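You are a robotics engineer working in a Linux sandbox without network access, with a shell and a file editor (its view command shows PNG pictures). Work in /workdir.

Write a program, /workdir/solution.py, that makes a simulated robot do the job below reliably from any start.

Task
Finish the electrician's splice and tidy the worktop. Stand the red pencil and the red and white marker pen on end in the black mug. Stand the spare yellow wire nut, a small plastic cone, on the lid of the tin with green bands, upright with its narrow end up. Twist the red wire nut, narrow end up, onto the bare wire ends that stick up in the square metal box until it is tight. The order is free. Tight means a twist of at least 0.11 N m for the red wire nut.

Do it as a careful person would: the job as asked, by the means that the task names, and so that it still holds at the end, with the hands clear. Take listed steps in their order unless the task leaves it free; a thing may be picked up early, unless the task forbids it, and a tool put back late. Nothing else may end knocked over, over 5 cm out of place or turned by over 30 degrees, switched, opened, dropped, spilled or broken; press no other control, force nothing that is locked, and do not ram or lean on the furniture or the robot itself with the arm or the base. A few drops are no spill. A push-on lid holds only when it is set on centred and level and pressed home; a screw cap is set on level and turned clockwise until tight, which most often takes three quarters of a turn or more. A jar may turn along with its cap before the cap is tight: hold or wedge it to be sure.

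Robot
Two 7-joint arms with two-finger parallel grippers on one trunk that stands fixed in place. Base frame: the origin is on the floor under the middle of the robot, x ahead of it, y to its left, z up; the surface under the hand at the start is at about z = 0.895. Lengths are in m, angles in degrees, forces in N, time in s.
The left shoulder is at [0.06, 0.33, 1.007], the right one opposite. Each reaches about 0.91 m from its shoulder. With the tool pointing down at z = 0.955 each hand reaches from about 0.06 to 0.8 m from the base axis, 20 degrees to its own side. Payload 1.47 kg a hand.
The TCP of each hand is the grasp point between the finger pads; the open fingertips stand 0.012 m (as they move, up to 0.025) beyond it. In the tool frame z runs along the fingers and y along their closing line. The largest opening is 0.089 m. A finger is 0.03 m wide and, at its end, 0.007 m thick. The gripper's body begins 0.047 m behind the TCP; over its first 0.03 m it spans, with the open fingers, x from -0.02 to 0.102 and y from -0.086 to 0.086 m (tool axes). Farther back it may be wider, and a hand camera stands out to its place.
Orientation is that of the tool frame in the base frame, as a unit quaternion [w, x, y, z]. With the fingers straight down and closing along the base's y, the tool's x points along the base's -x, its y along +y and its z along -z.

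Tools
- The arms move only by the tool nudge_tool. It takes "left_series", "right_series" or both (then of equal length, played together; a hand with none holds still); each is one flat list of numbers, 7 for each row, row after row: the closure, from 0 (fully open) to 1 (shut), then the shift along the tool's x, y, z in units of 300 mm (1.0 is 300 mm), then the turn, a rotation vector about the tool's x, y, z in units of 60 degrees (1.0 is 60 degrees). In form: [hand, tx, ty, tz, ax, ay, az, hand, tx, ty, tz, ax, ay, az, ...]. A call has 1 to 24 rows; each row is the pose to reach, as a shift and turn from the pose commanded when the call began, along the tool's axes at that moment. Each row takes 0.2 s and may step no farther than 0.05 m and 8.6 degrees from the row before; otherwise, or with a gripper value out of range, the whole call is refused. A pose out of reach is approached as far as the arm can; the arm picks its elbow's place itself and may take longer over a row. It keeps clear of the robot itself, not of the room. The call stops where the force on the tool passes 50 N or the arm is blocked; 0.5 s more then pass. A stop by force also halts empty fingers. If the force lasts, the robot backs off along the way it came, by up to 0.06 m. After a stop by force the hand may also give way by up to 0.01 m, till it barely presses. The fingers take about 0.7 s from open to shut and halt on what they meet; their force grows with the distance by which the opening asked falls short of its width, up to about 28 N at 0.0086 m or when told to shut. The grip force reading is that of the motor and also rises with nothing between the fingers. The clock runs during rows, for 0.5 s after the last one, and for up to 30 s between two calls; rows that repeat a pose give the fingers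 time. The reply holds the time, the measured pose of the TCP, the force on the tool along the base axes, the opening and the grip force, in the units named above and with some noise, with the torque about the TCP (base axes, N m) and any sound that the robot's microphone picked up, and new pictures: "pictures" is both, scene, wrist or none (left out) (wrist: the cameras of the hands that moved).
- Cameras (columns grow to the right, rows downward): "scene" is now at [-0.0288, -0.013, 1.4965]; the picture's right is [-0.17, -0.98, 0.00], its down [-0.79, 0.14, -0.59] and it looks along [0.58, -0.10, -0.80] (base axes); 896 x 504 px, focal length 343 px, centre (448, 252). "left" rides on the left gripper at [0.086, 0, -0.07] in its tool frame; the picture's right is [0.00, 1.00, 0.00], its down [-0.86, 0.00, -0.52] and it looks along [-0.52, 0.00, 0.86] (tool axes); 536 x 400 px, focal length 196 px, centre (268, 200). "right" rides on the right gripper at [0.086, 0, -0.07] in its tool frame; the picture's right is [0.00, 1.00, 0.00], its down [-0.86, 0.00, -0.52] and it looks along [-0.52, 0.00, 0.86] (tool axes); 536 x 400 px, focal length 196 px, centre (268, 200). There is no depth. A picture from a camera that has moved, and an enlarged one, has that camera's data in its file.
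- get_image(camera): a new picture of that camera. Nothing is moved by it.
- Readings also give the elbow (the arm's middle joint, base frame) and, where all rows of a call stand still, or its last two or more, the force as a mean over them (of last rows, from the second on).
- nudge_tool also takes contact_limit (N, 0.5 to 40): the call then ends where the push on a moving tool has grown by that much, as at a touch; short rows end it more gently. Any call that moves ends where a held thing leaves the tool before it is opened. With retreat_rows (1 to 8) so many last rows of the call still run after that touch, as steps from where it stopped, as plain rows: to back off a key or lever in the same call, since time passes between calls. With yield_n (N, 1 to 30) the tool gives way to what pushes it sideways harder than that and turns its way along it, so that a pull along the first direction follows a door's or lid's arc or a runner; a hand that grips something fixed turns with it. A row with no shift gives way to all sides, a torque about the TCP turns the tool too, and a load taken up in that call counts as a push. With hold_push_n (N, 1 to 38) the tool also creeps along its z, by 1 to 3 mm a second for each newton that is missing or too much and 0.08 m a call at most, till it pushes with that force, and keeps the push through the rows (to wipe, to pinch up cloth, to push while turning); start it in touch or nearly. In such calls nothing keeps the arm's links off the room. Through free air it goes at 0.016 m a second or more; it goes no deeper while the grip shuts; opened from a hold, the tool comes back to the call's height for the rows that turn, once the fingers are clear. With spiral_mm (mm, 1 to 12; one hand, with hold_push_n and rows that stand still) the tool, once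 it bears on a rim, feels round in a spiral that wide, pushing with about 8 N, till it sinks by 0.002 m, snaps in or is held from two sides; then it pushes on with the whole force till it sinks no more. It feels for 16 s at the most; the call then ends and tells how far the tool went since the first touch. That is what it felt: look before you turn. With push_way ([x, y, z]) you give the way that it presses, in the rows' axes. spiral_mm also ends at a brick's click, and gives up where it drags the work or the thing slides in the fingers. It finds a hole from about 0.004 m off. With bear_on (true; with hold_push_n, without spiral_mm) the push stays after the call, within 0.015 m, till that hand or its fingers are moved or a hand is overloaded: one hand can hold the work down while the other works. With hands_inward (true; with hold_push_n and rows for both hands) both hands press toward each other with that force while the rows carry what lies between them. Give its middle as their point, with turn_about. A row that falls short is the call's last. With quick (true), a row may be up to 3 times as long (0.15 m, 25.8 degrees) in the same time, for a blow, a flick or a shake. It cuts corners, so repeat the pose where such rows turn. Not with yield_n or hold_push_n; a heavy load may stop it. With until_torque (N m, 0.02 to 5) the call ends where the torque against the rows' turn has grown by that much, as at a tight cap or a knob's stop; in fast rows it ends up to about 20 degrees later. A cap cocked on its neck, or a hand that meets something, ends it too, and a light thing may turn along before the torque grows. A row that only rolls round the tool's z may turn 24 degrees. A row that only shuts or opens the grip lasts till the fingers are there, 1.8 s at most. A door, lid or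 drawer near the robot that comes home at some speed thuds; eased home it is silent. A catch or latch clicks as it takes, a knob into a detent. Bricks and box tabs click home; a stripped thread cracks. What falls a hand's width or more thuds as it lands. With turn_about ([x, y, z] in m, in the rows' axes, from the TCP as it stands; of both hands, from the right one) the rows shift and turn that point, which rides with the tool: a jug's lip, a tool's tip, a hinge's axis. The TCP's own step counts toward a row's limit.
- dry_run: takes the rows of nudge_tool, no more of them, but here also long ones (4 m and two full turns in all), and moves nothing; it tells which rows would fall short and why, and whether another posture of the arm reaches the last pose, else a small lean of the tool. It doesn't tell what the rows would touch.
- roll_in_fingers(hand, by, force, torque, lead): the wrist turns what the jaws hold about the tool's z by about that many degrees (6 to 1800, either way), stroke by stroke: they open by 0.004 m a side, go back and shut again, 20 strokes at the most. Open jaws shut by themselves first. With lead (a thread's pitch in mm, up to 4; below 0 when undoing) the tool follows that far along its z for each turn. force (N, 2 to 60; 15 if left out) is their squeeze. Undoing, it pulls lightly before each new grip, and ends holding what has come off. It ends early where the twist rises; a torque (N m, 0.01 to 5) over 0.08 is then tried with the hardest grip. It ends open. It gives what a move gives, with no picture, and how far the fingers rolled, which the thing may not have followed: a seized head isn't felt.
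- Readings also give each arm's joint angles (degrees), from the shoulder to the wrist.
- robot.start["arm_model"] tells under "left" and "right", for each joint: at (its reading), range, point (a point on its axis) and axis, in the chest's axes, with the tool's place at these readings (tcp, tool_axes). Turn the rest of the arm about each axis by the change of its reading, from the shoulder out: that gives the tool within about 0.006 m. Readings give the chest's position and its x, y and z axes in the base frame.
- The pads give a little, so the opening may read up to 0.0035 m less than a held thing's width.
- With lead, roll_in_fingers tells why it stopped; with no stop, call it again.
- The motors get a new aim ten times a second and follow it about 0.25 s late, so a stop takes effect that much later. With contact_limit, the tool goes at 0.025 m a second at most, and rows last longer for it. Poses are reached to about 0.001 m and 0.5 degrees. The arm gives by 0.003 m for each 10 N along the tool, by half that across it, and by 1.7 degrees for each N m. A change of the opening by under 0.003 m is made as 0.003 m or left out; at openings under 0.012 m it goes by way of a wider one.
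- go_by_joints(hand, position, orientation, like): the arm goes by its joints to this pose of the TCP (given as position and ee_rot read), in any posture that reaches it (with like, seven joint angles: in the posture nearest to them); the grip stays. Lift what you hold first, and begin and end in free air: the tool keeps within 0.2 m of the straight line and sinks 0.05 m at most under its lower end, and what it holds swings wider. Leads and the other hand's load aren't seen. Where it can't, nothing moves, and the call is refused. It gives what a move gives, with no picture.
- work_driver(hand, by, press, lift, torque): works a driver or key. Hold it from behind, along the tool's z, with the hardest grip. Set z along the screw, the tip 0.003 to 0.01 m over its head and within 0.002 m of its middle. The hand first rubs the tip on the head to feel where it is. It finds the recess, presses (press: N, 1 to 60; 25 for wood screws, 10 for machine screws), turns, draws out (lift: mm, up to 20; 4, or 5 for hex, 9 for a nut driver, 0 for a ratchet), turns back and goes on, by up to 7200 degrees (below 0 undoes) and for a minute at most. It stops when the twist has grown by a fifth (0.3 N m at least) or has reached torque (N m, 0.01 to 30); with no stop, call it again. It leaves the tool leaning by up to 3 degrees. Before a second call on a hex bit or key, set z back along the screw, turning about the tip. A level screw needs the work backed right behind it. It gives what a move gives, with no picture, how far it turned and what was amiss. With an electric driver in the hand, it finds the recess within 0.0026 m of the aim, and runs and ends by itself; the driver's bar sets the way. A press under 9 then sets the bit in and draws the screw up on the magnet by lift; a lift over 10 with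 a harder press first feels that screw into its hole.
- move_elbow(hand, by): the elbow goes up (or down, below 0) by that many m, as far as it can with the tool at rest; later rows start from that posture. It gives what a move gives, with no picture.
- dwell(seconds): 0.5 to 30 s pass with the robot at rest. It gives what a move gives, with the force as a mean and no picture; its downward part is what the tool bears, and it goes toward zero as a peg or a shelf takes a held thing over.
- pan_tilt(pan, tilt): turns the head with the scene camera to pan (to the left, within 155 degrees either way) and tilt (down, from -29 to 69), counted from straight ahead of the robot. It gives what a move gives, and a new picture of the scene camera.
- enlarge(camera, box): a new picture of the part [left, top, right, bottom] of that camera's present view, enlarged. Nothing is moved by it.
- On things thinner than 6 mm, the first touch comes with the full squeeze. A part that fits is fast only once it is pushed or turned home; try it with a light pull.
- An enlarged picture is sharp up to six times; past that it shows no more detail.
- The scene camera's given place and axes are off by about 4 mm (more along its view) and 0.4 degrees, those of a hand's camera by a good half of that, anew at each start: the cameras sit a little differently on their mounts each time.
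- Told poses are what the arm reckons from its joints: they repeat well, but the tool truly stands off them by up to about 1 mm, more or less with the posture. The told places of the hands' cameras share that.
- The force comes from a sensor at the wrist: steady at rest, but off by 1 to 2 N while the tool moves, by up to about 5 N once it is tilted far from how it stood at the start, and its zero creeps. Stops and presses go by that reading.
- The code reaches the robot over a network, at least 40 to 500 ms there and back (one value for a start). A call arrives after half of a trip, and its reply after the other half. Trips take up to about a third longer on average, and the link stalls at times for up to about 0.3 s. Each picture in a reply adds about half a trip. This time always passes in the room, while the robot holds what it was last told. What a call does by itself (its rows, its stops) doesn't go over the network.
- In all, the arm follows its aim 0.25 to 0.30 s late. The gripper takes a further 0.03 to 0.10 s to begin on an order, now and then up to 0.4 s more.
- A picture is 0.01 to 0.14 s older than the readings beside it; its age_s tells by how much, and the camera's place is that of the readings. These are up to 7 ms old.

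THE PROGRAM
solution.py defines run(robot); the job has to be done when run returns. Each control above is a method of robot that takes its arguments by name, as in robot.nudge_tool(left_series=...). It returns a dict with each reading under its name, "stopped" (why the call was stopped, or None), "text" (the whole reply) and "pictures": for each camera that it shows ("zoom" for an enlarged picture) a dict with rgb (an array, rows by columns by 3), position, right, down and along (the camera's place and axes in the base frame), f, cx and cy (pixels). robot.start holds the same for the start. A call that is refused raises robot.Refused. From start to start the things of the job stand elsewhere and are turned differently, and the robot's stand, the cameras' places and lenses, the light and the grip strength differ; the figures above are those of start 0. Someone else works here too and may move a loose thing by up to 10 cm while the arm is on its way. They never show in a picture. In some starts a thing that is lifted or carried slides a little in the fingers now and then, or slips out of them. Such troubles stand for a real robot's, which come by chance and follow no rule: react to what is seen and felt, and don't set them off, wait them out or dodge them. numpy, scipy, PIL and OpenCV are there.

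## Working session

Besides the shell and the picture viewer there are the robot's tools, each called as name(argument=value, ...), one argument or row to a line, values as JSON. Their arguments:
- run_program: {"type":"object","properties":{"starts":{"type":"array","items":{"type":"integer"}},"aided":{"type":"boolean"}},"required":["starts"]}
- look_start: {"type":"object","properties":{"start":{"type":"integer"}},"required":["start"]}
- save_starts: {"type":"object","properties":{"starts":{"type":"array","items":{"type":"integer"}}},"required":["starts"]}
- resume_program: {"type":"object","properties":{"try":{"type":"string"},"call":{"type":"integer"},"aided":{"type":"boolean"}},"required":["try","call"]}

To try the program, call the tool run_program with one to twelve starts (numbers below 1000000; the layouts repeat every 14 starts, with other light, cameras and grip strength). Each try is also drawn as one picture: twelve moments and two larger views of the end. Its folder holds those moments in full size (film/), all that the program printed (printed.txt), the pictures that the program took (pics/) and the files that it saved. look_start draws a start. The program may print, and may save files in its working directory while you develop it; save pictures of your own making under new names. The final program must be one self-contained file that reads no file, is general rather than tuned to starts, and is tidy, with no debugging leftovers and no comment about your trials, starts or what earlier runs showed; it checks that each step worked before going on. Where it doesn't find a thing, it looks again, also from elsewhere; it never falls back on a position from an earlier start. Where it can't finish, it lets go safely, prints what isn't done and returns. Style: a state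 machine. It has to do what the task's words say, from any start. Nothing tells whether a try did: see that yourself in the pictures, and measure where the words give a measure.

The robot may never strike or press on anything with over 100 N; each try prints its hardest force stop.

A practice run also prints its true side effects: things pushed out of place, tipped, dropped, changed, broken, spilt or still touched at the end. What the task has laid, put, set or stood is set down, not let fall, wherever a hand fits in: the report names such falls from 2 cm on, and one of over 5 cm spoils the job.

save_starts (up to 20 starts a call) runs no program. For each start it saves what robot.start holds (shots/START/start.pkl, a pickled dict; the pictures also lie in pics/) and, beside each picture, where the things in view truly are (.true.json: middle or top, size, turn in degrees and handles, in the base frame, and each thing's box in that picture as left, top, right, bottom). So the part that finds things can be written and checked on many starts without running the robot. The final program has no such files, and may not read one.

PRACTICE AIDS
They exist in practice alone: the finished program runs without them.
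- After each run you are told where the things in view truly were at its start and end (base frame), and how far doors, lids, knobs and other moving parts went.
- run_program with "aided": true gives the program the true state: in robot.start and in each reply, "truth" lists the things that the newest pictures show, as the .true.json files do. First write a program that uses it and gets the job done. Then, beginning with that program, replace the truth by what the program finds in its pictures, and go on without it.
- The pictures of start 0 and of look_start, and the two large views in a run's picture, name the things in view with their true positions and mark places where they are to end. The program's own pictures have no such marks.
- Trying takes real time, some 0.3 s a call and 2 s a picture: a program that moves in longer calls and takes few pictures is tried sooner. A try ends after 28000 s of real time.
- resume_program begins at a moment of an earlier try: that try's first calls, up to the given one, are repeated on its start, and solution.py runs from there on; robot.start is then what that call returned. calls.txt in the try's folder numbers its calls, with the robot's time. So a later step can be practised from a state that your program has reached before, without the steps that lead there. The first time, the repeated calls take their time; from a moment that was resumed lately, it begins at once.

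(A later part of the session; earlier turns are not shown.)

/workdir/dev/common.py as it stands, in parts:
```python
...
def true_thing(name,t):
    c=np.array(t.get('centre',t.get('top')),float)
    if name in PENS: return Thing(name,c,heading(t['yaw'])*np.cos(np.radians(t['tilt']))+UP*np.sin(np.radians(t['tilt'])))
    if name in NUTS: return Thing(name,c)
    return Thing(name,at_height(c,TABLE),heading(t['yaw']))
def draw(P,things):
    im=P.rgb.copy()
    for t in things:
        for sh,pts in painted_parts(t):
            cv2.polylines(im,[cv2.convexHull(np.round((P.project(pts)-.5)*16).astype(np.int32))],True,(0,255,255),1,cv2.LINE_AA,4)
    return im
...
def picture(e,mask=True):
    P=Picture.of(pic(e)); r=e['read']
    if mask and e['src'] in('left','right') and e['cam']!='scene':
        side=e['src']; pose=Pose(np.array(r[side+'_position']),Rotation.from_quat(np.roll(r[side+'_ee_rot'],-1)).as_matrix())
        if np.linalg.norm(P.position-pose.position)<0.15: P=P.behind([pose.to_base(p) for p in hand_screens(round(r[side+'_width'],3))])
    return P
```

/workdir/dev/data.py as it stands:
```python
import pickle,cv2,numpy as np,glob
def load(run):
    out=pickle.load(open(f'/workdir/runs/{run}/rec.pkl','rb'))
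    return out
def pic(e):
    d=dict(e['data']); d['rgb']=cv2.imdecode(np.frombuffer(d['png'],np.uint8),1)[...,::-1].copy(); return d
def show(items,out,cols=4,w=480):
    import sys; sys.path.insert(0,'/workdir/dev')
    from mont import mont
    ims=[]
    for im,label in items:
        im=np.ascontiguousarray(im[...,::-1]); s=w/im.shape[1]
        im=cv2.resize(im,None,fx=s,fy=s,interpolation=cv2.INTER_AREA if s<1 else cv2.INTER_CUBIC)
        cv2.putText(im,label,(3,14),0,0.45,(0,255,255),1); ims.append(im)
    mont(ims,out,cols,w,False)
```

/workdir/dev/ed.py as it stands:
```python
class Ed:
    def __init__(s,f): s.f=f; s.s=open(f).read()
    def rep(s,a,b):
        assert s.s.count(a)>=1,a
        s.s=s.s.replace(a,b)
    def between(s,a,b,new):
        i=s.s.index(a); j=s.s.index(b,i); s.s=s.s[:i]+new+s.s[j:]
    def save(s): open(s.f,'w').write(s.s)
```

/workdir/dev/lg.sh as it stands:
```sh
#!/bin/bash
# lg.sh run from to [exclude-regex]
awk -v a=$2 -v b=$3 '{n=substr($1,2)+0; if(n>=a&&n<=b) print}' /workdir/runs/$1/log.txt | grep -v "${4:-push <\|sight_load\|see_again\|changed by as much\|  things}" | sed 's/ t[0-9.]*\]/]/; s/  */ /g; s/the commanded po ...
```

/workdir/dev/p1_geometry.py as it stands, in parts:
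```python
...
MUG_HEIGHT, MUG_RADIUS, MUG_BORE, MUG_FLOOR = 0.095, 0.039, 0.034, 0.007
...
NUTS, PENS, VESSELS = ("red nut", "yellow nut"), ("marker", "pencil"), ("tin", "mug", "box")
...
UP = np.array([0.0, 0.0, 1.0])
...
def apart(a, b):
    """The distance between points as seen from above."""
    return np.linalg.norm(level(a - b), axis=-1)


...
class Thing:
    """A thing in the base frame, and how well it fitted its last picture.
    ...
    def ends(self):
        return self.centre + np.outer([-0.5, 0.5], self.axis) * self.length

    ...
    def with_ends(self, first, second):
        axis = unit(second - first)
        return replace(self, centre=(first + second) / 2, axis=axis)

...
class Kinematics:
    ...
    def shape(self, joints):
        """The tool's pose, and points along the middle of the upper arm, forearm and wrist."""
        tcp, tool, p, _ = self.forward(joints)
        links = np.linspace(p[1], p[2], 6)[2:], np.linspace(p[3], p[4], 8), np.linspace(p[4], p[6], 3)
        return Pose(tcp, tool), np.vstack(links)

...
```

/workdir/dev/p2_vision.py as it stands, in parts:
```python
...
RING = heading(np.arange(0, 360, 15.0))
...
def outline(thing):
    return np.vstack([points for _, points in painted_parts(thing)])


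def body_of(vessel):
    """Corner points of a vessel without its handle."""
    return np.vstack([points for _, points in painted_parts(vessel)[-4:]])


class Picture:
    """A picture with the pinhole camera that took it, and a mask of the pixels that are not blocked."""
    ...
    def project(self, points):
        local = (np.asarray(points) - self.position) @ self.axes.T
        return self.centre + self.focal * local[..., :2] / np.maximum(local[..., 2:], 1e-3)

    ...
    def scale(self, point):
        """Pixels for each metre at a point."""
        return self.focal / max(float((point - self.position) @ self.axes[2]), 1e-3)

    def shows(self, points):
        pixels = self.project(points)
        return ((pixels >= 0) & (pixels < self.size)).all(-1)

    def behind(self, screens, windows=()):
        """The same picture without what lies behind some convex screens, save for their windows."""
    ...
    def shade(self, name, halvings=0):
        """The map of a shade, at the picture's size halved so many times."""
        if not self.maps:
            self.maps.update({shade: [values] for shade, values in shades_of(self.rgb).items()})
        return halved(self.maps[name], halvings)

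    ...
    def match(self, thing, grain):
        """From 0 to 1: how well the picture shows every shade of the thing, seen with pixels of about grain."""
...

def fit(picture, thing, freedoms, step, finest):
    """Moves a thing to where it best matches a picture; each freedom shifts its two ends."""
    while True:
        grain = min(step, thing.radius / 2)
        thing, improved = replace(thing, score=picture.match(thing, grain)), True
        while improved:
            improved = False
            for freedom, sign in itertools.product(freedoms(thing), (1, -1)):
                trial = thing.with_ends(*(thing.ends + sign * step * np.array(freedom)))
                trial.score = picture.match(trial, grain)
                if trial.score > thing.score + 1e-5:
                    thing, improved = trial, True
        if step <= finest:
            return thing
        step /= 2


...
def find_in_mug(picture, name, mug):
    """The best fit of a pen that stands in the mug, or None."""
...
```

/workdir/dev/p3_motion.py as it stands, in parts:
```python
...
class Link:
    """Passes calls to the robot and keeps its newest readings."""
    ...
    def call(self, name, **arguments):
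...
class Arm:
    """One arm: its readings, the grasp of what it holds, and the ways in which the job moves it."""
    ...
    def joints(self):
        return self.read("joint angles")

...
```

```bash
cd /workdir; W=220 dev/lg.sh 014_start32 165 267 'push <\|  things\|TRUTH in'; sed -n '174,178p;206,212p;227,233p' runs/014_start32/calls.txt
```

```text
[169] fit <marker [0.619 0.371 0.904] ax [-0.01 -1. 0. ] s0.82 err [0. 6.4]>
[169] see_again <marker [0.619 0.371 0.904] ax [-0.01 -1. 0. ] s0.82 err [0. 6.4]>
[171] STATE grip marker left q [ 18 20 -8 93 -23 73 108]
[173] stopped nudge_tool stopped in row 6 (left hand): the force on the tool changed by as much as was asked; 
[173] feel True foot None <pose [0.619 0.315 0.923] yaw 90 tilt 25>
[175] STATE carry marker left q [ 18 20 -8 93 -23 73 107]
[175] STATE put_in_mug marker left q [ 18 20 -8 93 -23 73 107]
[176] REFUSED go_by_joints it found no way there; nothing moved [ 10. 28. -5. 53. -38. 101. 2.] [0.643 0.428 1.185]
[179] find left ()
[180] find scene (<mug [0.689 0.524 0.895] ax [-0.46 -0.89 0. ] s0.81 err [2. 2.9]>, <mug [0.689 0.523 0.895] ax [-0.45 -0.89 0. ] s0.81 err [1.8 2.5]>)
[180] confirm_place True
[182] stopped nudge_tool stopped in row 16 (left hand): the force on the tool changed by as much as was asked;
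[182] feel True foot [0.6926 0.5137 0.898 ] <pose [0.692 0.516 1.023] yaw -90 tilt -55>
[183] find left (<mug [0.686 0.517 0.895] ax [0.83 0.55 0. ] s0.49 err [-0.6 -4.5]>, <mug [0.669 0.48 0.895] ax [0.85 0.52 0. ] s0.47 err [-17.8 -41.2]>)
[183] confirm_place True
[185] STATE check marker left q [ 8 34 -5 66 -52 86 -80]
[190] look_down <mug [0.692 0.522 0.895] ax [-0.87 -0.5 0. ] s0.61 err [5.1 0.8]>
[191] fit <marker [0.692 0.542 0.971] ax [0. 0.32 0.95] s0.91 err [0.3 3.4]>
[191] look_at_place <marker [0.692 0.542 0.971] ax [0. 0.32 0.95] s0.91 err [0.3 3.4]>
[191] STATE locate pencil left q [-15 11 -2 89 0 65 0]
[193] look_down <mug [0.692 0.522 0.895] ax [-0.87 -0.5 0. ] s0.61 err [5.2 0.8]>
[194] fit <marker [0.692 0.543 0.971] ax [0.01 0.3 0.95] s0.91 err [0.2 3.9]>
[194] look_at_place None
[198] look_down <pencil [ 0.668 -0.009 0.899] ax [-0.25 -0.97 0. ] s0.94 err [3.7 7.8]>
[198] grasp (left, <pose [0.682 0.048 0.924] yaw 256 tilt 35>, 0.1018, False)
[198] STATE approach pencil left q [29 19 1 77 0 69 0]
[201] fit <pencil [ 0.665 -0.008 0.899] ax [-0.25 -0.97 0. ] s0.93 err [1.3 9.2]>
[201] see_again <pencil [ 0.665 -0.008 0.899] ax [-0.25 -0.97 0. ] s0.93 err [1.3 9.2]>
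[203] STATE grip pencil left q [ 7 44 11 60 28 78 -96]
[205] stopped nudge_tool stopped in row 6 (left hand): the force on the tool changed by as much as was asked; 
[205] feel True foot None <pose [0.68 0.05 0.924] yaw 256 tilt 35>
[207] STATE carry pencil left q [ 7 45 12 58 27 78 -95]
[207] STATE put_in_mug pencil left q [ 7 45 12 58 27 78 -95]
[208] REFUSED go_by_joints it found no way there; nothing moved [ -4. 20. -5. 66. -30. 61. -132.] [0.719 0.524 1.228]
[212] TROUBLE the left hand fell short of its place
[212] STATE recover pencil left q [ 2 48 25 24 2 107 -89]
[213] STATE survey pencil left q [ 2 48 25 24 2 107 -89]
[223] STATE carry pencil left q [-51 -18 -4 92 -1 105 -65]
[227] look_down <mug [0.689 0.517 0.895] ax [-0.87 -0.5 0. ] s0.66 err [ 2.1 -3.5]>
[228] fit <marker [0.692 0.548 0.974] ax [-0.01 -0.08 1. ] s0.66 err [-0.2 9.4]>
[228] look_at_place None
[228] STATE put_in_mug pencil left q [-23 20 -3 75 13 77 -56]
[229] REFUSED go_by_joints it found no way there; nothing moved [ 9. 35. -11. 39. -48. 93. -108.] [0.685 0.486 1.265]
[233] TROUBLE the left hand fell short of its place
[233] STATE recover pencil left q [-21 37 4 24 -3 110 -59]
[234] STATE survey pencil left q [-21 39 4 22 -3 112 -59]
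[244] STATE carry pencil left q [-50 -18 -5 93 -2 105 -65]
[244] STATE set_down pencil left q [-50 -18 -5 93 -2 105 -65]
[252] stopped nudge_tool stopped in row 9 (left hand): the force on the tool changed by as much as was asked; 
[252] feel True foot [0.6412 0.0595 0.8991] <pose [0.505 0.009 0.924] yaw 20 tilt 35>
[254] STATE locate pencil left q [ 35 6 11 116 -44 51 92]
[262] look_down <mug [0.692 0.522 0.895] ax [-0.85 -0.52 0. ] s0.60 err [4.7 1. ]>
[263] fit <marker [0.692 0.543 0.971] ax [0. 0.31 0.95] s0.91 err [0.5 3.8]>
[263] fit <pencil [0.699 0.554 0.987] ax [-0.04 0.11 0.99] s0.50 err [129.9 519.8]>
[263] look_at_place <pencil [0.699 0.554 0.987] ax [-0.04 0.11 0.99] s0.50 err [129.9 519.8]>
[263] STATE finish pencil left q [-17 10 0 90 0 65 0]
[265] find scene (<box [0.518 0.257 0.895] ax [1. 0. 0.] s0.81 err [1. 3.1]>)
[265] STATE finish red nut left q [-52 -18 -4 93 -1 105 -65]
[266] find scene (<tin [ 0.554 -0.127 0.895] ax [1. 0. 0.] s0.96 err [3. 5.]>)
[266] find scene (<yellow nut [ 0.553 -0.124 1.028] ax [0. 0. 1.] s0.89 err [2. 5.]>, <yellow nut [ 0.559 -0.126 1.021] ax [ 0.97 -0.21 -0.13] s0.74 err [7.9 3.3]>)
[266] STATE finish yellow nut left q [-52 -18 -4 93 -1 105 -65]
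[267] find scene (<mug [0.687 0.521 0.895] ax [-0.86 -0.51 0. ] s0.80 err [-0. 0.1]>)
[267] fit <marker [0.689 0.54 0.971] ax [-0.06 0.28 0.96] s0.92 err [-3. 1.]>
[267] STATE finish marker left q [-52 -18 -4 93 -1 105 -65]
[267] STATE report marker left q [-52 -18 -4 93 -1 105 -65]
174 248.4 s nudge_tool
175 249.9 s nudge_tool
176 251.9 s go_by_joints
177 255.4 s nudge_tool
178 258.7 s go_by_joints
206 296.8 s nudge_tool
207 298.3 s nudge_tool
208 299.8 s go_by_joints
209 301.3 s nudge_tool
210 302.1 s nudge_tool
211 303.4 s nudge_tool
212 304.4 s nudge_tool
227 318.3 s enlarge
228 318.6 s enlarge
229 320.5 s go_by_joints
230 321.9 s nudge_tool
231 322.9 s nudge_tool
232 323.7 s nudge_tool
233 324.5 s nudge_tool
```

```bash
cd /workdir; cp solution.py dev/old/sol_014.py; cat dev/p1_geometry.py dev/p2_vision.py dev/p3_motion.py > solution.py; cat >> solution.py <<'EOF'


def run(robot):
    np.set_printoptions(precision=3,suppress=True,linewidth=200)
    import pickle
    st=dict(robot.start)
    print([k for k in st])
    base=pickle.load(open('/workdir/shots/0/start.pkl','rb')) if 'arm_model' not in st else st
    link=Link(robot); link.readings.setdefault('arm_model',base['arm_model'])
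    arm=Arm(link,'left'); arm.closure=1.0
    q0=arm.joints; q1=np.array([-4.,20,-5,66,-30,61,-132]); print(q0, arm.pose.position, arm.pose.yaw, arm.pose.tilt)
    def go(q):
        pose=arm.model.shape(q)[0]
        quaternion = np.roll(Rotation.from_matrix(pose.axes).as_quat(), 1)
        try:
            r=link.call("go_by_joints", hand='left', position=pose.position.tolist(), orientation=quaternion.tolist(), like=q.tolist())
            print('ok',q.round(),arm.joints.round(),pose.position,round(pose.yaw),round(pose.tilt)); return True
        except Trouble as e:
            print('refused',q.round(),pose.position,round(pose.yaw),round(pose.tilt),e); return False
    if not go(q1):
        for s in (0.25,0.5,0.75,1.0):
            go(q0+(q1-q0)*s)
EOF
ls shots | head -3
```

```text
0
1
10
```

resume_program(
  try="014_start32",
  call=208,
)

```text
start 32: the program ran to its end; ended at 305 s after 5 calls; force stops 0; side effects: pencil is still touched; picture: runs/015_start32/film.png
truly, at the start (base frame, m): pencil middle [0.664, -0.017, 0.899], turned 76.0 degrees; mug2 top [0.687, 0.521, 0.902], turned -148.0 degrees; marker pen middle [0.662, 0.306, 0.904], turned -89.0 degrees; yellow wire nut middle [0.557, 0.042, 0.908], turned 16.0 degrees; enamel tin middle [0.551, -0.132, 0.955], turned 113.0 degrees; junction box middle [0.517, 0.253, 0.925], turned 90.0 degrees; red wire nut middle [0.57, 0.1, 0.908], turned 180.0 degrees; long driver bit middle [0.735, -0.1, 0.898], turned -92.0 degrees
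truly, at the end (base frame, m): pencil middle [0.73, 0.524, 1.155], turned 50.0 degrees; marker pen middle [0.692, 0.539, 0.968], turned 90.0 degrees; yellow wire nut middle [0.551, -0.129, 1.028], turned 2.0 degrees; enamel tin middle [0.551, -0.132, 0.955], turned 113.0 degrees; junction box middle [0.517, 0.254, 0.925], turned 90.0 degrees; spare mug middle [0.672, 0.511, 0.942], turned -148.0 degrees; bit block middle [0.809, 0.57, 0.913], turned 180.0 degrees; flat battery middle [0.81, 0.42, 0.918], turned -160.0 degrees; battery charger plug middle [1.03, 0.693, 1.035], turned 0.0 degrees; outlet tester middle [0.97, 0.4, 0.92], turned -170.0 degrees; red wire nut middle [0.517, 0.254, 0.97], turned 143.0 degrees; charged battery release tab middle [1.083, 0.541, 0.969], slid to -0.0 (shut 0.0, open 0.002); charged battery middle [1.08, 0.57, 0.969], turned 0.0 degrees; battery charger cord middle [1.024, 0.669, 0.936]
truly, parts that move: flat battery release tab slides from 0 (shut) to 2 (open) mm: -0 at the start, -0 to -0 on the way, -0 at the end; peninsula end upper drawer slides from 0 (shut) to 434 (open) mm: 0 at the start, 0 to 0 on the way, 0 at the end; driver battery release tab slides from 0 (shut) to 2 (open) mm: -0 at the start, -0 to -0 on the way, -0 at the end; peninsula middle first door turns from 0 (shut) to 100 (open) degrees: 0 at the start, 0 to 0 on the way, 0 at the end; charged battery release tab slides from 0 (shut) to 2 (open) mm: -0 at the start, -0 to -0 on the way, -0 at the end
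['stopped', 'text', 't', 'left_position', 'left_ee_rot', 'left_contact_force', 'left_torque', 'left_width', 'left_finger_force', 'left_joint angles', 'left_elbow', 'right_position', 'right_ee_rot', 'right_contact_force', 'right_torque', 'right_width', 'right_finger_force', 'right_joint angles', 'right_elbow', 'chest position', 'chest axes', 'head pan, tilt', 'pictures', 'arm_model']
[  6.6  46.7  13.2  33.9  26.   98.9 -84.2] [0.657 0.061 1.108] 255.58904217499565 35.25876649864489
refused [  -4.   20.   -5.   66.  -30.   61. -132.] [0.722 0.515 1.227] 229 -45 go_by_joints was refused: it found no way there; nothing moved
ok [  4.  40.   9.  42.  12.  89. -96.] [  5.  40.   6.  41.  14.  90. -97.] [0.709 0.166 1.103] 254 17
ok [   1.   33.    4.   50.   -2.   80. -108.] [   1.   34.    5.   49.   -2.   80. -108.] [0.739 0.287 1.126] 247 -5
ok [  -1.   27.   -0.   58.  -16.   70. -120.] [  -1.   27.   -0.   58.  -16.   70. -120.] [0.742 0.408 1.171] 237 -27
ok [  -4.   20.   -5.   66.  -30.   61. -132.] [  -4.   20.   -5.   66.  -30.   61. -132.] [0.722 0.515 1.227] 229 -45
```

```bash
cd /workdir; cp dev/old/sol_014.py solution.py; cat dev/common.py; cat dev/t_n.py; nproc
```

```text
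import sys,time; sys.path.insert(0,'/workdir/dev')
from data import *
import copy
for f in ('p1_geometry','p2_vision'): exec(open(f'/workdir/dev/{f}.py').read())
np.set_printoptions(precision=1,suppress=True,linewidth=200)
def true_thing(name,t):
    c=np.array(t.get('centre',t.get('top')),float)
    if name in PENS: return Thing(name,c,heading(t['yaw'])*np.cos(np.radians(t['tilt']))+UP*np.sin(np.radians(t['tilt'])))
    if name in NUTS: return Thing(name,c)
    return Thing(name,at_height(c,TABLE),heading(t['yaw']))
def draw(P,things):
    im=P.rgb.copy()
    for t in things:
        for sh,pts in painted_parts(t):
            cv2.polylines(im,[cv2.convexHull(np.round((P.project(pts)-.5)*16).astype(np.int32))],True,(0,255,255),1,cv2.LINE_AA,4)
    return im
RUNS=[1,2,3,6,7,8,9,10,11,12]
def picture(e,mask=True):
    P=Picture.of(pic(e)); r=e['read']
    if mask and e['src'] in('left','right') and e['cam']!='scene':
        side=e['src']; pose=Pose(np.array(r[side+'_position']),Rotation.from_quat(np.roll(r[side+'_ee_rot'],-1)).as_matrix())
        if np.linalg.norm(P.position-pose.position)<0.15: P=P.behind([pose.to_base(p) for p in hand_screens(round(r[side+'_width'],3))])
    return P
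from common import *
# t_n.py run:n,n,n ...   shows pictures by call number
items=[]
for a in sys.argv[1:]:
    r,ns=a.split(':'); R=load(r); ns=[int(n) for n in ns.split(',')]
    for e in R:
        if e['n'] in ns:
            P=picture(e); im=(P.rgb*(0.6+0.4*P.masks[0][...,None])).astype(np.uint8)
            items.append((im,f"{r[4:]} {e['n']} {e['src']} {e['tag'][:30]}"))
show(items,'/workdir/v/v.png',cols=4,w=400)
2
```

```bash
cd /workdir/dev; cat data.py; cat > t_mug2.py <<'EOF'
from common import *
import glob,os,pickle
out=[]
for d in sorted(glob.glob('/workdir/runs/01[1-4]_start*')):
    r=os.path.basename(d)
    R=load(r)
    for e in R:
        tag=e['tag']
        if not (tag.endswith('look_at_place') or tag.startswith('finish')): continue
        if not ('marker' in tag or 'pencil' in tag or tag.startswith('finish')): continue
        if e['cam']!='zoom' and not tag.endswith('look_at_place'): continue
        T=e['truth']; 
        if 'mug' not in T or not e['things'] or 'mug' not in e['things']: continue
        mug=Thing('mug',*e['things']['mug']); P=picture(e)
        if not P.shows(mug.top): continue
        tr={n:(n in T and apart(np.array(T[n]['centre']),mug.centre)<0.045 and 0.95<T[n]['centre'][2]<1.0) for n in PENS}
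        out.append((r,e['n'],e['src'],tag,tr,P,mug))
print(len(out))
pickle.dump([(a,b,c,d,t,(P.rgb,P.position,P.axes,P.focal,P.centre,P.masks[0].astype(np.uint8)),(m.centre,m.axis)) for a,b,c,d,t,P,m in out],open('/tmp/mugset.pkl','wb'))
EOF
time python3 t_mug2.py
```

```text
import pickle,cv2,numpy as np,glob
def load(run):
    out=pickle.load(open(f'/workdir/runs/{run}/rec.pkl','rb'))
    return out
def pic(e):
    d=dict(e['data']); d['rgb']=cv2.imdecode(np.frombuffer(d['png'],np.uint8),1)[...,::-1].copy(); return d
def show(items,out,cols=4,w=480):
    import sys; sys.path.insert(0,'/workdir/dev')
    from mont import mont
    ims=[]
    for im,label in items:
        im=np.ascontiguousarray(im[...,::-1]); s=w/im.shape[1]
        im=cv2.resize(im,None,fx=s,fy=s,interpolation=cv2.INTER_AREA if s<1 else cv2.INTER_CUBIC)
        cv2.putText(im,label,(3,14),0,0.45,(0,255,255),1); ims.append(im)
    mont(ims,out,cols,w,False)
195
real	0m4.391s
user	0m2.566s
sys	0m1.710s
```

```bash
cd /workdir/dev; cat > t_mug3.py <<'EOF'
from common import *
import pickle
from multiprocessing import Pool
S=pickle.load(open('/tmp/mugset.pkl','rb'))
def job(i):
    r,n,src,tag,tr,p,m=S[i]
    P=Picture(*p[:5]); P.masks=[p[5].astype(np.float32)]; mug=Thing('mug',*m)
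    t=time.time()
    M=find_in_mug(P,'marker',mug); Pn=find_in_mug(P,'pencil',mug)
    Pm=find_in_mug(P.behind([outline(M)]),'pencil',mug) if M else Pn
    Mm=find_in_mug(P.behind([outline(Pn)]),'marker',mug) if Pn else M
    s=lambda x: round(x.score,2) if x else 0
    return (r,n,src,tag,tr['marker'],tr['pencil'],s(M),s(Mm),s(Pn),s(Pm),round(time.time()-t,1))
with Pool(2) as p: R=p.map(job,range(len(S)))
pickle.dump(R,open('/tmp/mugres.pkl','wb'))
for a in (0,1):
  for b in (0,1):
    X=[x for x in R if x[4]==a and x[5]==b]
    if not X: continue
    print('marker',a,'pencil',b,len(X))
    for k,nm in zip(range(6,10),('M','M masked','P','P masked')):
        v=np.sort([x[k] for x in X]); print('   ',nm,'low',v[:12].tolist(),'high',v[-8:].tolist())
print(np.mean([x[-1] for x in R]))
EOF
time python3 t_mug3.py
```

```text
marker 1 pencil 0 96
    M low [0.0, 0.0, 0.0, 0.0, 0.0, 0.0, 0.0, 0.0, 0.0, 0.0, 0.0, 0.0] high [0.89, 0.89, 0.89, 0.91, 0.91, 0.91, 0.95, 0.96]
    M masked low [0.0, 0.0, 0.0, 0.0, 0.0, 0.0, 0.0, 0.0, 0.0, 0.0, 0.0, 0.0] high [0.89, 0.89, 0.89, 0.89, 0.9, 0.9, 0.91, 0.91]
    P low [0.0, 0.0, 0.0, 0.0, 0.0, 0.0, 0.0, 0.0, 0.0, 0.0, 0.0, 0.0] high [0.74, 0.75, 0.75, 0.76, 0.78, 0.79, 0.8, 0.82]
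    P masked low [0.0, 0.0, 0.0, 0.0, 0.0, 0.0, 0.0, 0.0, 0.0, 0.0, 0.0, 0.0] high [0.41, 0.52, 0.52, 0.54, 0.54, 0.62, 0.63, 0.66]
marker 1 pencil 1 99
    M low [0.0, 0.0, 0.0, 0.0, 0.0, 0.0, 0.0, 0.0, 0.0, 0.0, 0.0, 0.0] high [0.88, 0.88, 0.9, 0.91, 0.91, 0.91, 0.91, 0.94]
    M masked low [0.0, 0.0, 0.0, 0.0, 0.0, 0.0, 0.0, 0.0, 0.0, 0.0, 0.0, 0.0] high [0.9, 0.91, 0.91, 0.91, 0.91, 0.94, 0.94, 0.97]
    P low [0.0, 0.0, 0.0, 0.0, 0.0, 0.0, 0.0, 0.0, 0.0, 0.0, 0.32, 0.36] high [0.84, 0.85, 0.85, 0.86, 0.86, 0.87, 0.88, 0.89]
    P masked low [0.0, 0.0, 0.0, 0.0, 0.0, 0.0, 0.0, 0.0, 0.0, 0.0, 0.0, 0.0] high [0.84, 0.84, 0.84, 0.86, 0.88, 0.88, 0.89, 0.89]
1.077948717948718
real	1m46.886s
user	3m27.243s
sys	0m1.495s
```

```bash
cd /workdir/dev; cat > /tmp/a.py <<'EOF'
import pickle
R=pickle.load(open('/tmp/mugres.pkl','rb'))
for i,x in enumerate(R):
    if not x[5] and x[9]>0: print('FP',i,x)
print()
from collections import Counter
print(Counter((x[3].split('/')[0],x[2]=='scene',x[4],x[5],x[6]>0,x[9]>0) for x in R))
for i,x in enumerate(R):
    if x[5] and x[9]<0.5: print('FN',i,x)
EOF
python3 /tmp/a.py
```

```text
FP 1 ('011_start0', 279, 'left', 'locate pencil/look_at_place', True, np.False_, 0, 0, 0.63, 0.63, 0.9)
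FP 54 ('012_start6', 236, 'left', 'check marker/look_at_place', True, np.False_, 0.82, 0.67, 0.52, 0.34, 1.0)
FP 64 ('012_start8', 220, 'left', 'check marker/look_at_place', True, np.False_, 0.66, 0.67, 0.58, 0.41, 1.1)
FP 77 ('013_start21', 436, 'left', 'check marker/look_at_place', True, np.False_, 0, 0, 0.52, 0.52, 0.8)
FP 78 ('013_start21', 439, 'left', 'locate pencil/look_at_place', True, np.False_, 0, 0, 0.52, 0.52, 0.9)
FP 82 ('013_start22', 174, 'left', 'check marker/look_at_place', True, np.False_, 0.78, 0.75, 0.53, 0.32, 1.1)
FP 83 ('013_start22', 178, 'left', 'locate pencil/look_at_place', True, np.False_, 0.78, 0.73, 0.54, 0.4, 1.1)
FP 87 ('013_start24', 170, 'left', 'check marker/look_at_place', True, np.False_, 0, 0.84, 0.54, 0.54, 1.0)
FP 133 ('014_start21', 158, 'left', 'check marker/look_at_place', True, np.False_, 0, 0.81, 0.62, 0.62, 0.9)
FP 135 ('014_start21', 166, 'left', 'locate pencil/look_at_place', True, np.False_, 0, 0.84, 0.66, 0.66, 0.9)
FP 144 ('014_start32', 228, 'left', 'carry pencil/look_at_place', True, False, 0.64, 0.78, 0.54, 0.54, 1.1)
FP 166 ('014_start37', 159, 'left', 'check marker/look_at_place', True, np.False_, 0.82, 0.83, 0.51, 0.33, 1.1)
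FP 167 ('014_start37', 163, 'left', 'locate pencil/look_at_place', True, np.False_, 0.83, 0.82, 0.48, 0.32, 1.1)

Counter({('locate pencil', False, True, np.False_, True, False): 38, ('check marker', False, True, np.False_, True, False): 33, ('check pencil', False, True, True, True, True): 32, ('finish yellow nut', True, True, True, True, True): 25, ('finish pencil', True, True, True, True, True): 10, ('finish yellow nut', True, True, True, True, False): 9, ('check pencil', False, True, True, False, True): 8, ('locate pencil', False, True, np.False_, False, False): 6, ('check pencil', False, True, True, True, False): 5, ('finish pencil', True, True, True, True, False): 4, ('check marker', False, True, np.False_, True, True): 4, ('check marker', False, True, np.False_, False, False): 4, ('locate pencil', False, True, np.False_, False, True): 3, ('check pencil', False, True, True, False, False): 3, ('check marker', False, True, np.False_, False, True): 3, ('finish yellow nut', True, True, np.False_, True, False): 2, ('locate pencil', False, True, np.False_, True, True): 2, ('finish pencil', True, True, True, False, False): 1, ('carry pencil', False, True, False, True, True): 1, ('finish red nut', True, True, True, True, True): 1, ('finish red nut', True, True, True, True, False): 1})
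FN 8 ('011_start1', 255, 'scene', 'finish pencil', True, True, 0.75, 0.44, 0.32, 0, 1.1)
FN 13 ('011_start2', 231, 'scene', 'finish pencil', True, True, 0, 0, 0, 0, 0.6)
FN 14 ('011_start2', 233, 'scene', 'finish yellow nut', True, True, 0.35, 0, 0.59, 0, 1.2)
FN 25 ('011_start5', 461, 'scene', 'finish yellow nut', True, True, 0.7, 0.86, 0.42, 0, 1.3)
FN 32 ('012_start10', 219, 'left', 'check pencil/look_at_place', True, True, 0, 0, 0, 0, 0.7)
FN 39 ('012_start11', 383, 'scene', 'finish yellow nut', True, True, 0.76, 0.76, 0.47, 0.47, 1.2)
FN 42 ('012_start12', 256, 'left', 'check pencil/look_at_place', True, True, 0.71, 0.71, 0.59, 0.4, 1.1)
FN 43 ('012_start12', 259, 'scene', 'finish pencil', True, True, 0.8, 0.89, 0.4, 0.33, 1.2)
FN 44 ('012_start12', 261, 'scene', 'finish yellow nut', True, True, 0.81, 0.85, 0.36, 0, 1.2)
FN 52 ('012_start18', 214, 'left', 'check pencil/look_at_place', True, True, 0.79, 0.83, 0.5, 0, 1.0)
FN 53 ('012_start18', 218, 'scene', 'finish yellow nut', True, True, 0.44, 0.43, 0.85, 0.47, 1.1)
FN 61 ('012_start7', 242, 'left', 'check pencil/look_at_place', True, True, 0, 0.74, 0.49, 0.49, 0.9)
FN 63 ('012_start7', 250, 'scene', 'finish yellow nut', True, True, 0.67, 0, 0.45, 0, 1.3)
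FN 71 ('012_start9', 240, 'right', 'check pencil/look_at_place', True, True, 0.85, 0.83, 0.63, 0.3, 1.2)
FN 72 ('012_start9', 246, 'scene', 'finish yellow nut', True, True, 0.74, 0.82, 0.85, 0, 1.1)
FN 76 ('013_start20', 223, 'scene', 'finish yellow nut', True, True, 0.66, 0.61, 0.53, 0.39, 1.1)
FN 80 ('013_start21', 474, 'left', 'check pencil/look_at_place', True, True, 0.59, 0.91, 0.64, 0.45, 1.0)
FN 81 ('013_start21', 477, 'scene', 'finish yellow nut', True, True, 0.74, 0.74, 0, 0, 1.0)
FN 94 ('013_start24', 223, 'scene', 'finish yellow nut', True, True, 0.85, 0.85, 0, 0, 1.1)
FN 99 ('013_start25', 213, 'left', 'check pencil/look_at_place', True, True, 0.67, 0.67, 0, 0, 0.9)
FN 101 ('013_start25', 225, 'scene', 'finish yellow nut', True, True, 0.5, 0.59, 0.68, 0, 1.1)
FN 109 ('013_start27', 204, 'left', 'check pencil/look_at_place', True, True, 0.77, 0.77, 0.51, 0.44, 1.0)
FN 110 ('013_start27', 207, 'scene', 'finish pencil', True, True, 0.61, 0.61, 0.43, 0.36, 1.1)
FN 120 ('013_start29', 217, 'scene', 'finish pencil', True, True, 0.77, 0.58, 0.44, 0, 1.1)
FN 121 ('013_start29', 219, 'scene', 'finish yellow nut', True, True, 0.78, 0.61, 0.41, 0, 1.3)
FN 124 ('013_start30', 228, 'left', 'check pencil/look_at_place', True, True, 0.79, 0.74, 0.48, 0.34, 1.1)
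FN 129 ('013_start31', 209, 'right', 'check pencil/look_at_place', True, True, 0.83, 0.81, 0.52, 0, 1.2)
FN 130 ('013_start31', 213, 'scene', 'finish pencil', True, True, 0.47, 0.44, 0.86, 0, 1.2)
FN 140 ('014_start23', 197, 'left', 'check pencil/look_at_place', True, True, 0.8, 0.78, 0.54, 0, 1.1)
FN 159 ('014_start35', 195, 'left', 'check pencil/look_at_place', True, True, 0, 0, 0, 0, 0.6)
FN 165 ('014_start36', 205, 'scene', 'finish yellow nut', True, True, 0.48, 0.81, 0.78, 0.48, 1.3)
FN 168 ('014_start37', 196, 'left', 'check pencil/look_at_place', True, True, 0.81, 0.8, 0.48, 0, 1.1)
FN 174 ('014_start38', 558, 'left', 'check pencil/look_at_place', True, True, 0, 0, 0, 0, 0.6)
FN 182 ('014_start39', 216, 'left', 'check pencil/look_at_place', True, True, 0, 0.67, 0.48, 0.48, 0.9)
FN 188 ('014_start40', 547, 'scene', 'finish pencil', True, True, 0.69, 0.49, 0.44, 0, 1.3)
FN 189 ('014_start40', 548, 'scene', 'finish red nut', True, True, 0.72, 0.48, 0.46, 0, 1.2)
```

```bash
cd /workdir/dev; cat > t_mug4.py <<'EOF'
from common import *
import pickle
S=pickle.load(open('/tmp/mugset.pkl','rb')); R=pickle.load(open('/tmp/mugres.pkl','rb'))
items=[]
for i in map(int,sys.argv[1].split(',')):
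    r,n,src,tag,tr,p,m=S[i]
    P=Picture(*p[:5]); P.masks=[p[5].astype(np.float32)]; mug=Thing('mug',*m)
    im=P.rgb
    c=P.project(mug.top+UP*0.02); h=int(0.085*P.scale(mug.top)); x,y=c.astype(int)
    im=np.pad(im,((h,h),(h,h),(0,0)))[y:y+2*h,x:x+2*h]
    items.append((im,f"{i} {r[4:]} {src} p{int(tr['pencil'])} {R[i][6]} {R[i][9]}"))
show(items,'/workdir/v/v.png',cols=6,w=270)
EOF
python3 t_mug4.py 1,54,77,87,133,144,32,42,52,61,71,99,129,140,159,168,174,182,8,13,43,72,81,130
```

```text
(no output)
```

View /workdir/v/v.png

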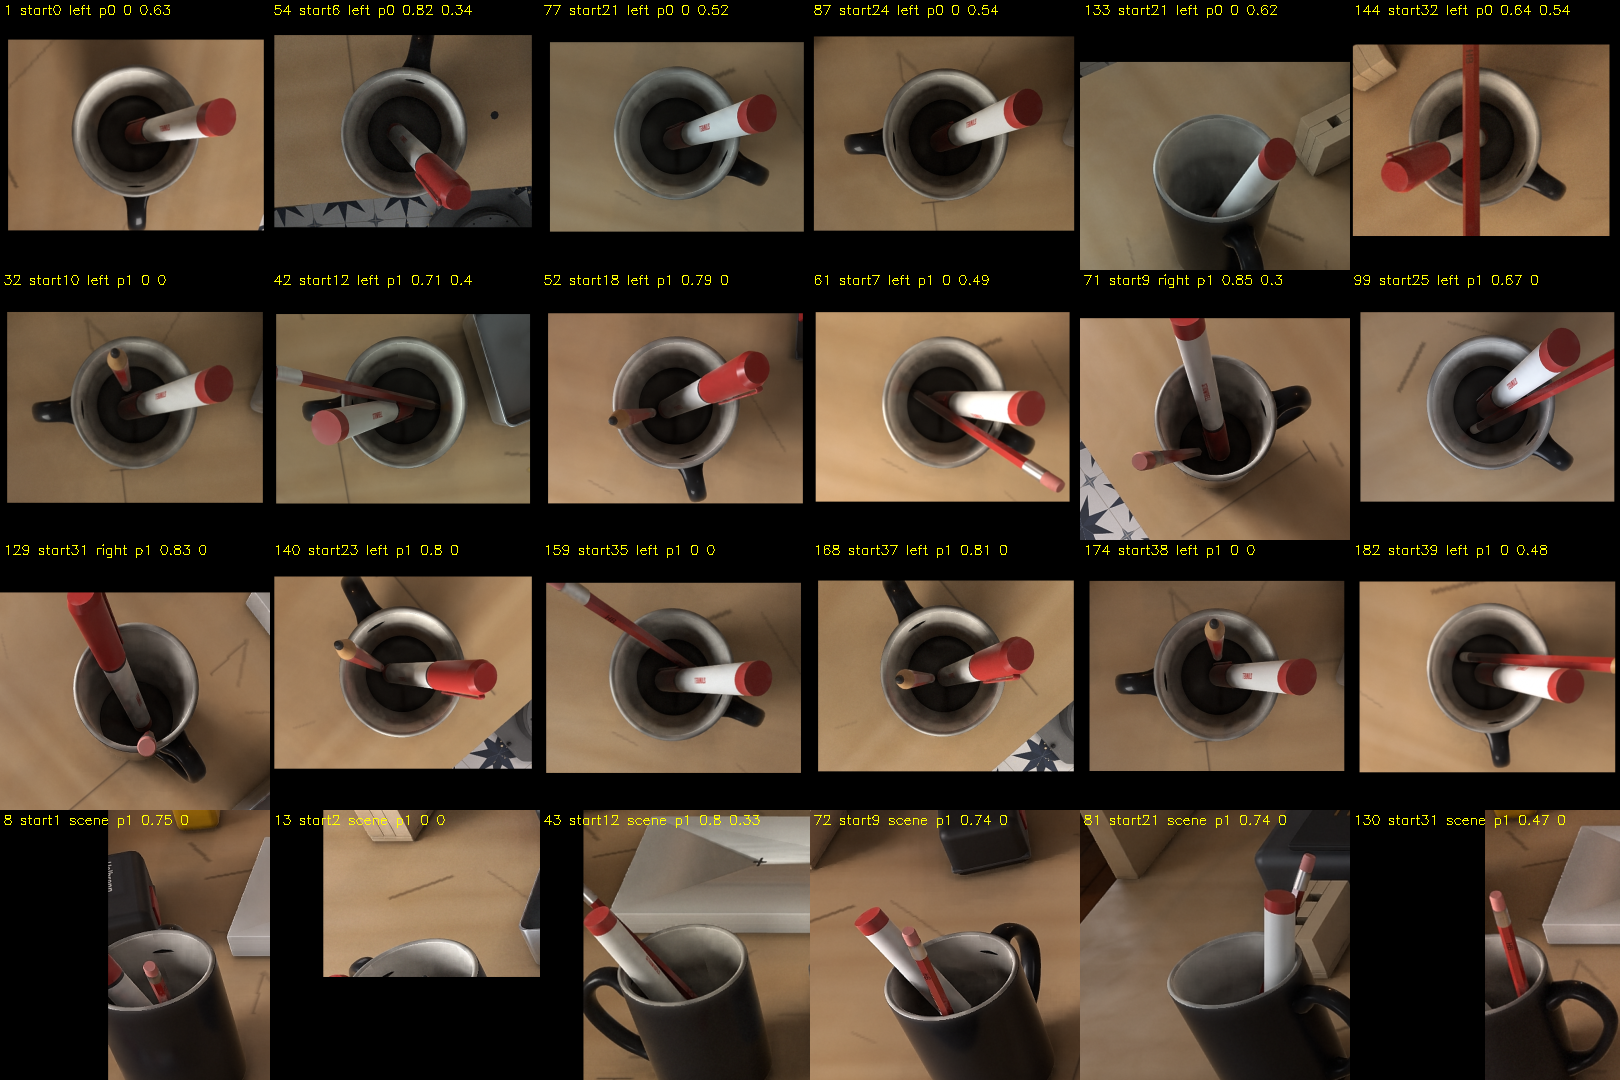

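```bash
cd /workdir/dev; cat > t_mug5.py <<'EOF'
from common import *
import pickle
S=pickle.load(open('/tmp/mugset.pkl','rb'))
_b=best_fits; got=[]
def best_fits(*a,**k):
    r=_b(*a,**k); got.append(r); return r
items=[]
for i in map(int,sys.argv[1].split(',')):
    r,n,src,tag,tr,p,m=S[i]
    P=Picture(*p[:5]); P.masks=[p[5].astype(np.float32)]; mug=Thing('mug',*m)
    find_in_mug(P,'marker',mug)
    T=[e for e in load(r) if e['n']==n][0]['truth']['marker']; tt=true_thing('marker',T)
    Q=P.behind([body_of(mug)], [mug.top + RING * MUG_BORE])
    print(i,[(round(t.score,2),((t.ends-mug.centre)*1000).round().tolist()) for t in got[-1]],'true',((tt.ends-mug.centre)*1000).round().tolist(),[round(Q.match(replace(tt,axis=tt.axis*s),0.002),2) for s in(1,-1)])
    items.append((draw(P,got[-1][:1]),f"{i}"))
    items.append((np.dstack([P.shade('red'),P.shade('pale'),Q.masks[0]*0.4]).clip(0,1).__mul__(255).astype(np.uint8),f"{i}"))
show(items,'/workdir/v/v.png',cols=4,w=400)
EOF
python3 t_mug5.py 1,77,87,133,32,159
```

```text
Traceback (most recent call last):
  File "/workdir/dev/t_mug5.py", line 14, in <module>
    print(i,[(round(t.score,2),((t.ends-mug.centre)*1000).round().tolist()) for t in got[-1]],'true',((tt.ends-mug.centre)*1000).round().tolist(),[round(Q.match(replace(tt,axis=tt.axis*s),0.002),2) for s in(1,-1)])
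                                                                                     ~~~^^^^
IndexError: list index out of range
```

View /workdir/v/v.png

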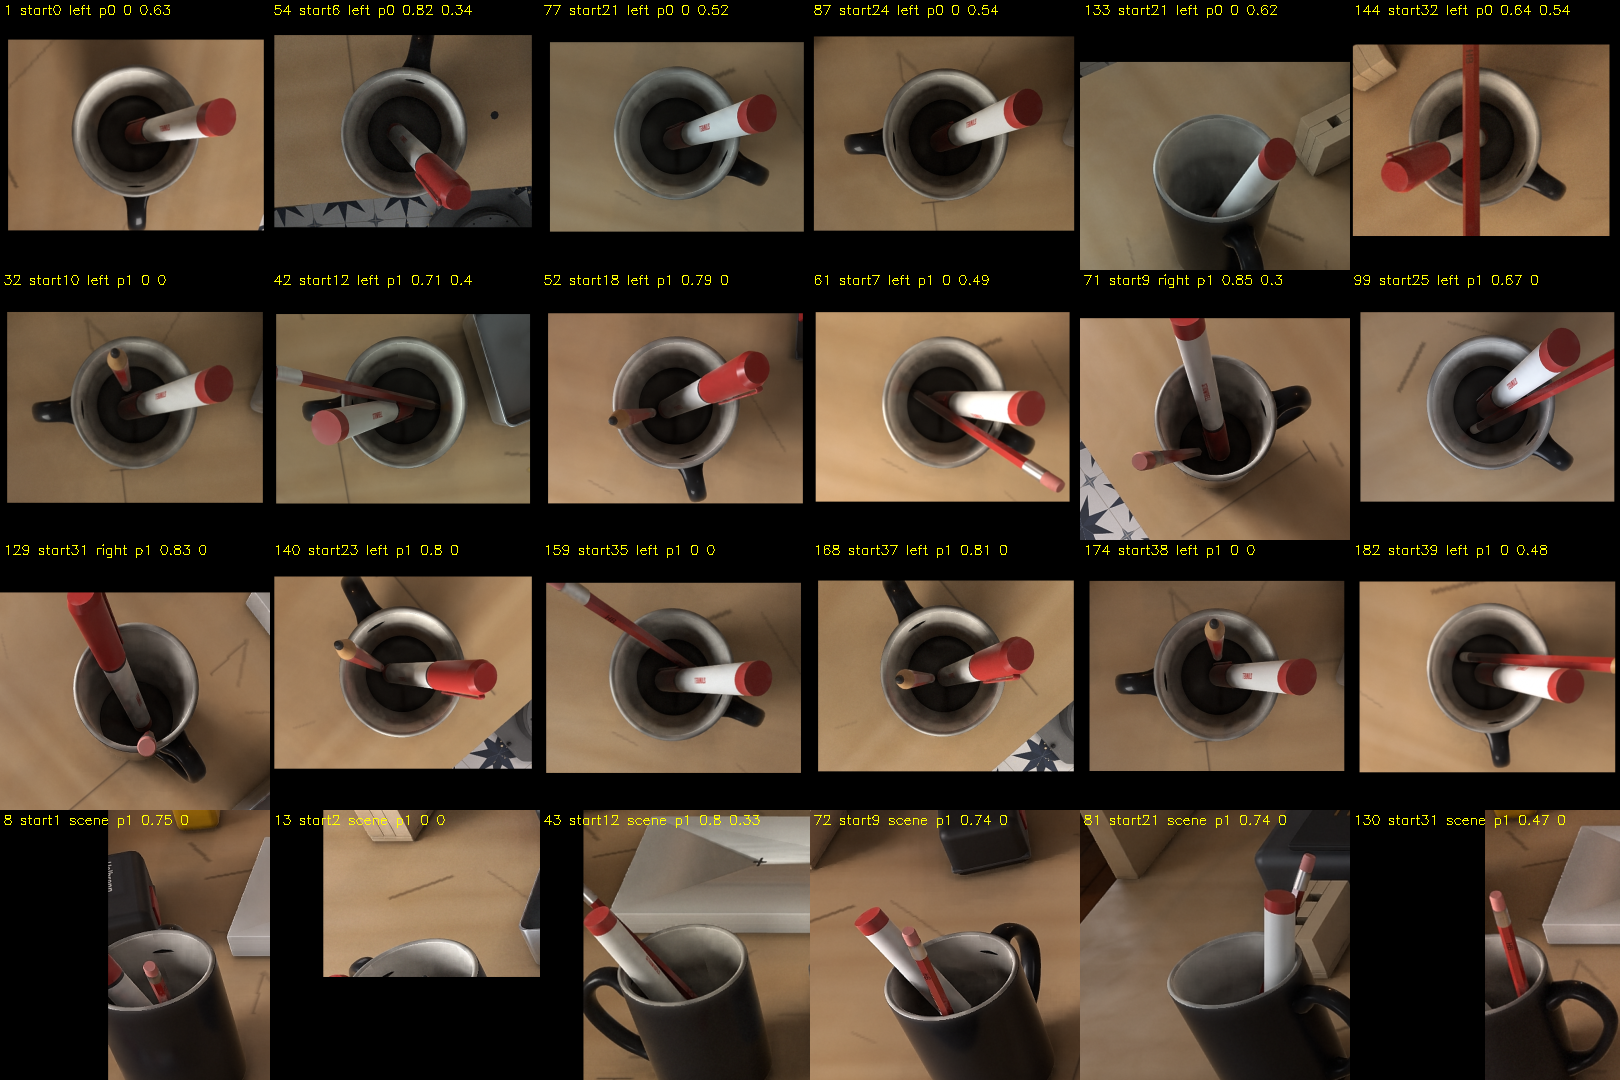

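```bash
cd /workdir/dev; sed -i 's/^items=\[\]/import common; common.best_fits=best_fits; items=[]/' t_mug5.py; python3 t_mug5.py 1,77,87,133,32,159
```

```text
1 [(0.84, [[-51.0, -17.0, 9.0], [-34.0, -15.0, 143.0]]), (0.83, [[-37.0, -16.0, 141.0], [0.0, -2.0, 12.0]])] true [[-34.0, -15.0, 9.0], [2.0, -1.0, 139.0]] [0.26, 0.33]
77 [(0.87, [[25.0, -47.0, 9.0], [18.0, -34.0, 143.0]]), (0.87, [[18.0, -35.0, 144.0], [15.0, -32.0, 9.0]])] true [[22.0, -34.0, 10.0], [-2.0, 6.0, 136.0]] [0.1, 0.12]
87 [(0.88, [[15.0, -53.0, 9.0], [7.0, -36.0, 143.0]]), (0.87, [[8.0, -39.0, 141.0], [-1.0, -1.0, 12.0]])] true [[10.0, -39.0, 9.0], [-2.0, 5.0, 135.0]] [0.25, 0.31]
133 [(0.91, [[63.0, 27.0, 17.0], [16.0, -38.0, 126.0]]), (0.9, [[13.0, -43.0, 134.0], [-2.0, 4.0, 8.0]])] true [[11.0, -42.0, 10.0], [-2.0, 5.0, 136.0]] [0.06, 0.16]
32 [(0.88, [[7.0, -54.0, 9.0], [5.0, -36.0, 143.0]]), (0.82, [[6.0, -41.0, 134.0], [-0.0, -2.0, 5.0]])] true [[9.0, -39.0, 9.0], [0.0, 9.0, 135.0]] [0.13, 0.17]
159 [(0.89, [[12.0, -54.0, 9.0], [7.0, -35.0, 143.0]]), (0.82, [[8.0, -38.0, 142.0], [-4.0, -10.0, 10.0]])] true [[11.0, -40.0, 9.0], [-4.0, 8.0, 135.0]] [0.13, 0.11]
```

```bash
cd /workdir/dev; cp p2_vision.py old/p2_014.py; cp p3_motion.py old/p3_014.py; cp p4_job.py old/p4_014.py; python3 - <<'EOF'
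from ed import Ed
e=Ed('p2_vision.py')
e.rep('''def fit(picture, thing, freedoms, step, finest):
    """Moves a thing to where it best matches a picture; each freedom shifts its two ends."""''','''def fit(picture, thing, moves, step, finest):
    """Moves a thing to where it best matches a picture."""''')
e.between('''            for freedom, sign in itertools.product(freedoms(thing), (1, -1)):''','''        if step <= finest''','''            for move in moves(thing):
                trial = thing.with_ends(*(thing.ends + step * np.array(move)))
                trial.score = picture.match(trial, grain)
                if trial.score > thing.score + 1e-5:
                    thing, improved = trial, True
''')
EOF
git diff --stat 2>/dev/null; grep -n "freedoms\|sliding" p2_vision.py p3_motion.py p4_job.py
```

```text
p2_vision.py:181:def fit(picture, thing, freedoms, step, finest):
p2_vision.py:188:            for freedom, sign in itertools.product(freedoms(thing), (1, -1)):
p2_vision.py:198:def sliding(thing):
p2_vision.py:199:    """The freedoms of a thing that rests on something level."""
p2_vision.py:206:def best_fits(picture, guesses, freedoms=sliding, count=3):
p2_vision.py:218:    return sorted((fit(picture, g, freedoms, step, finest) for g in chosen), key=lambda t: -t.score)
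```

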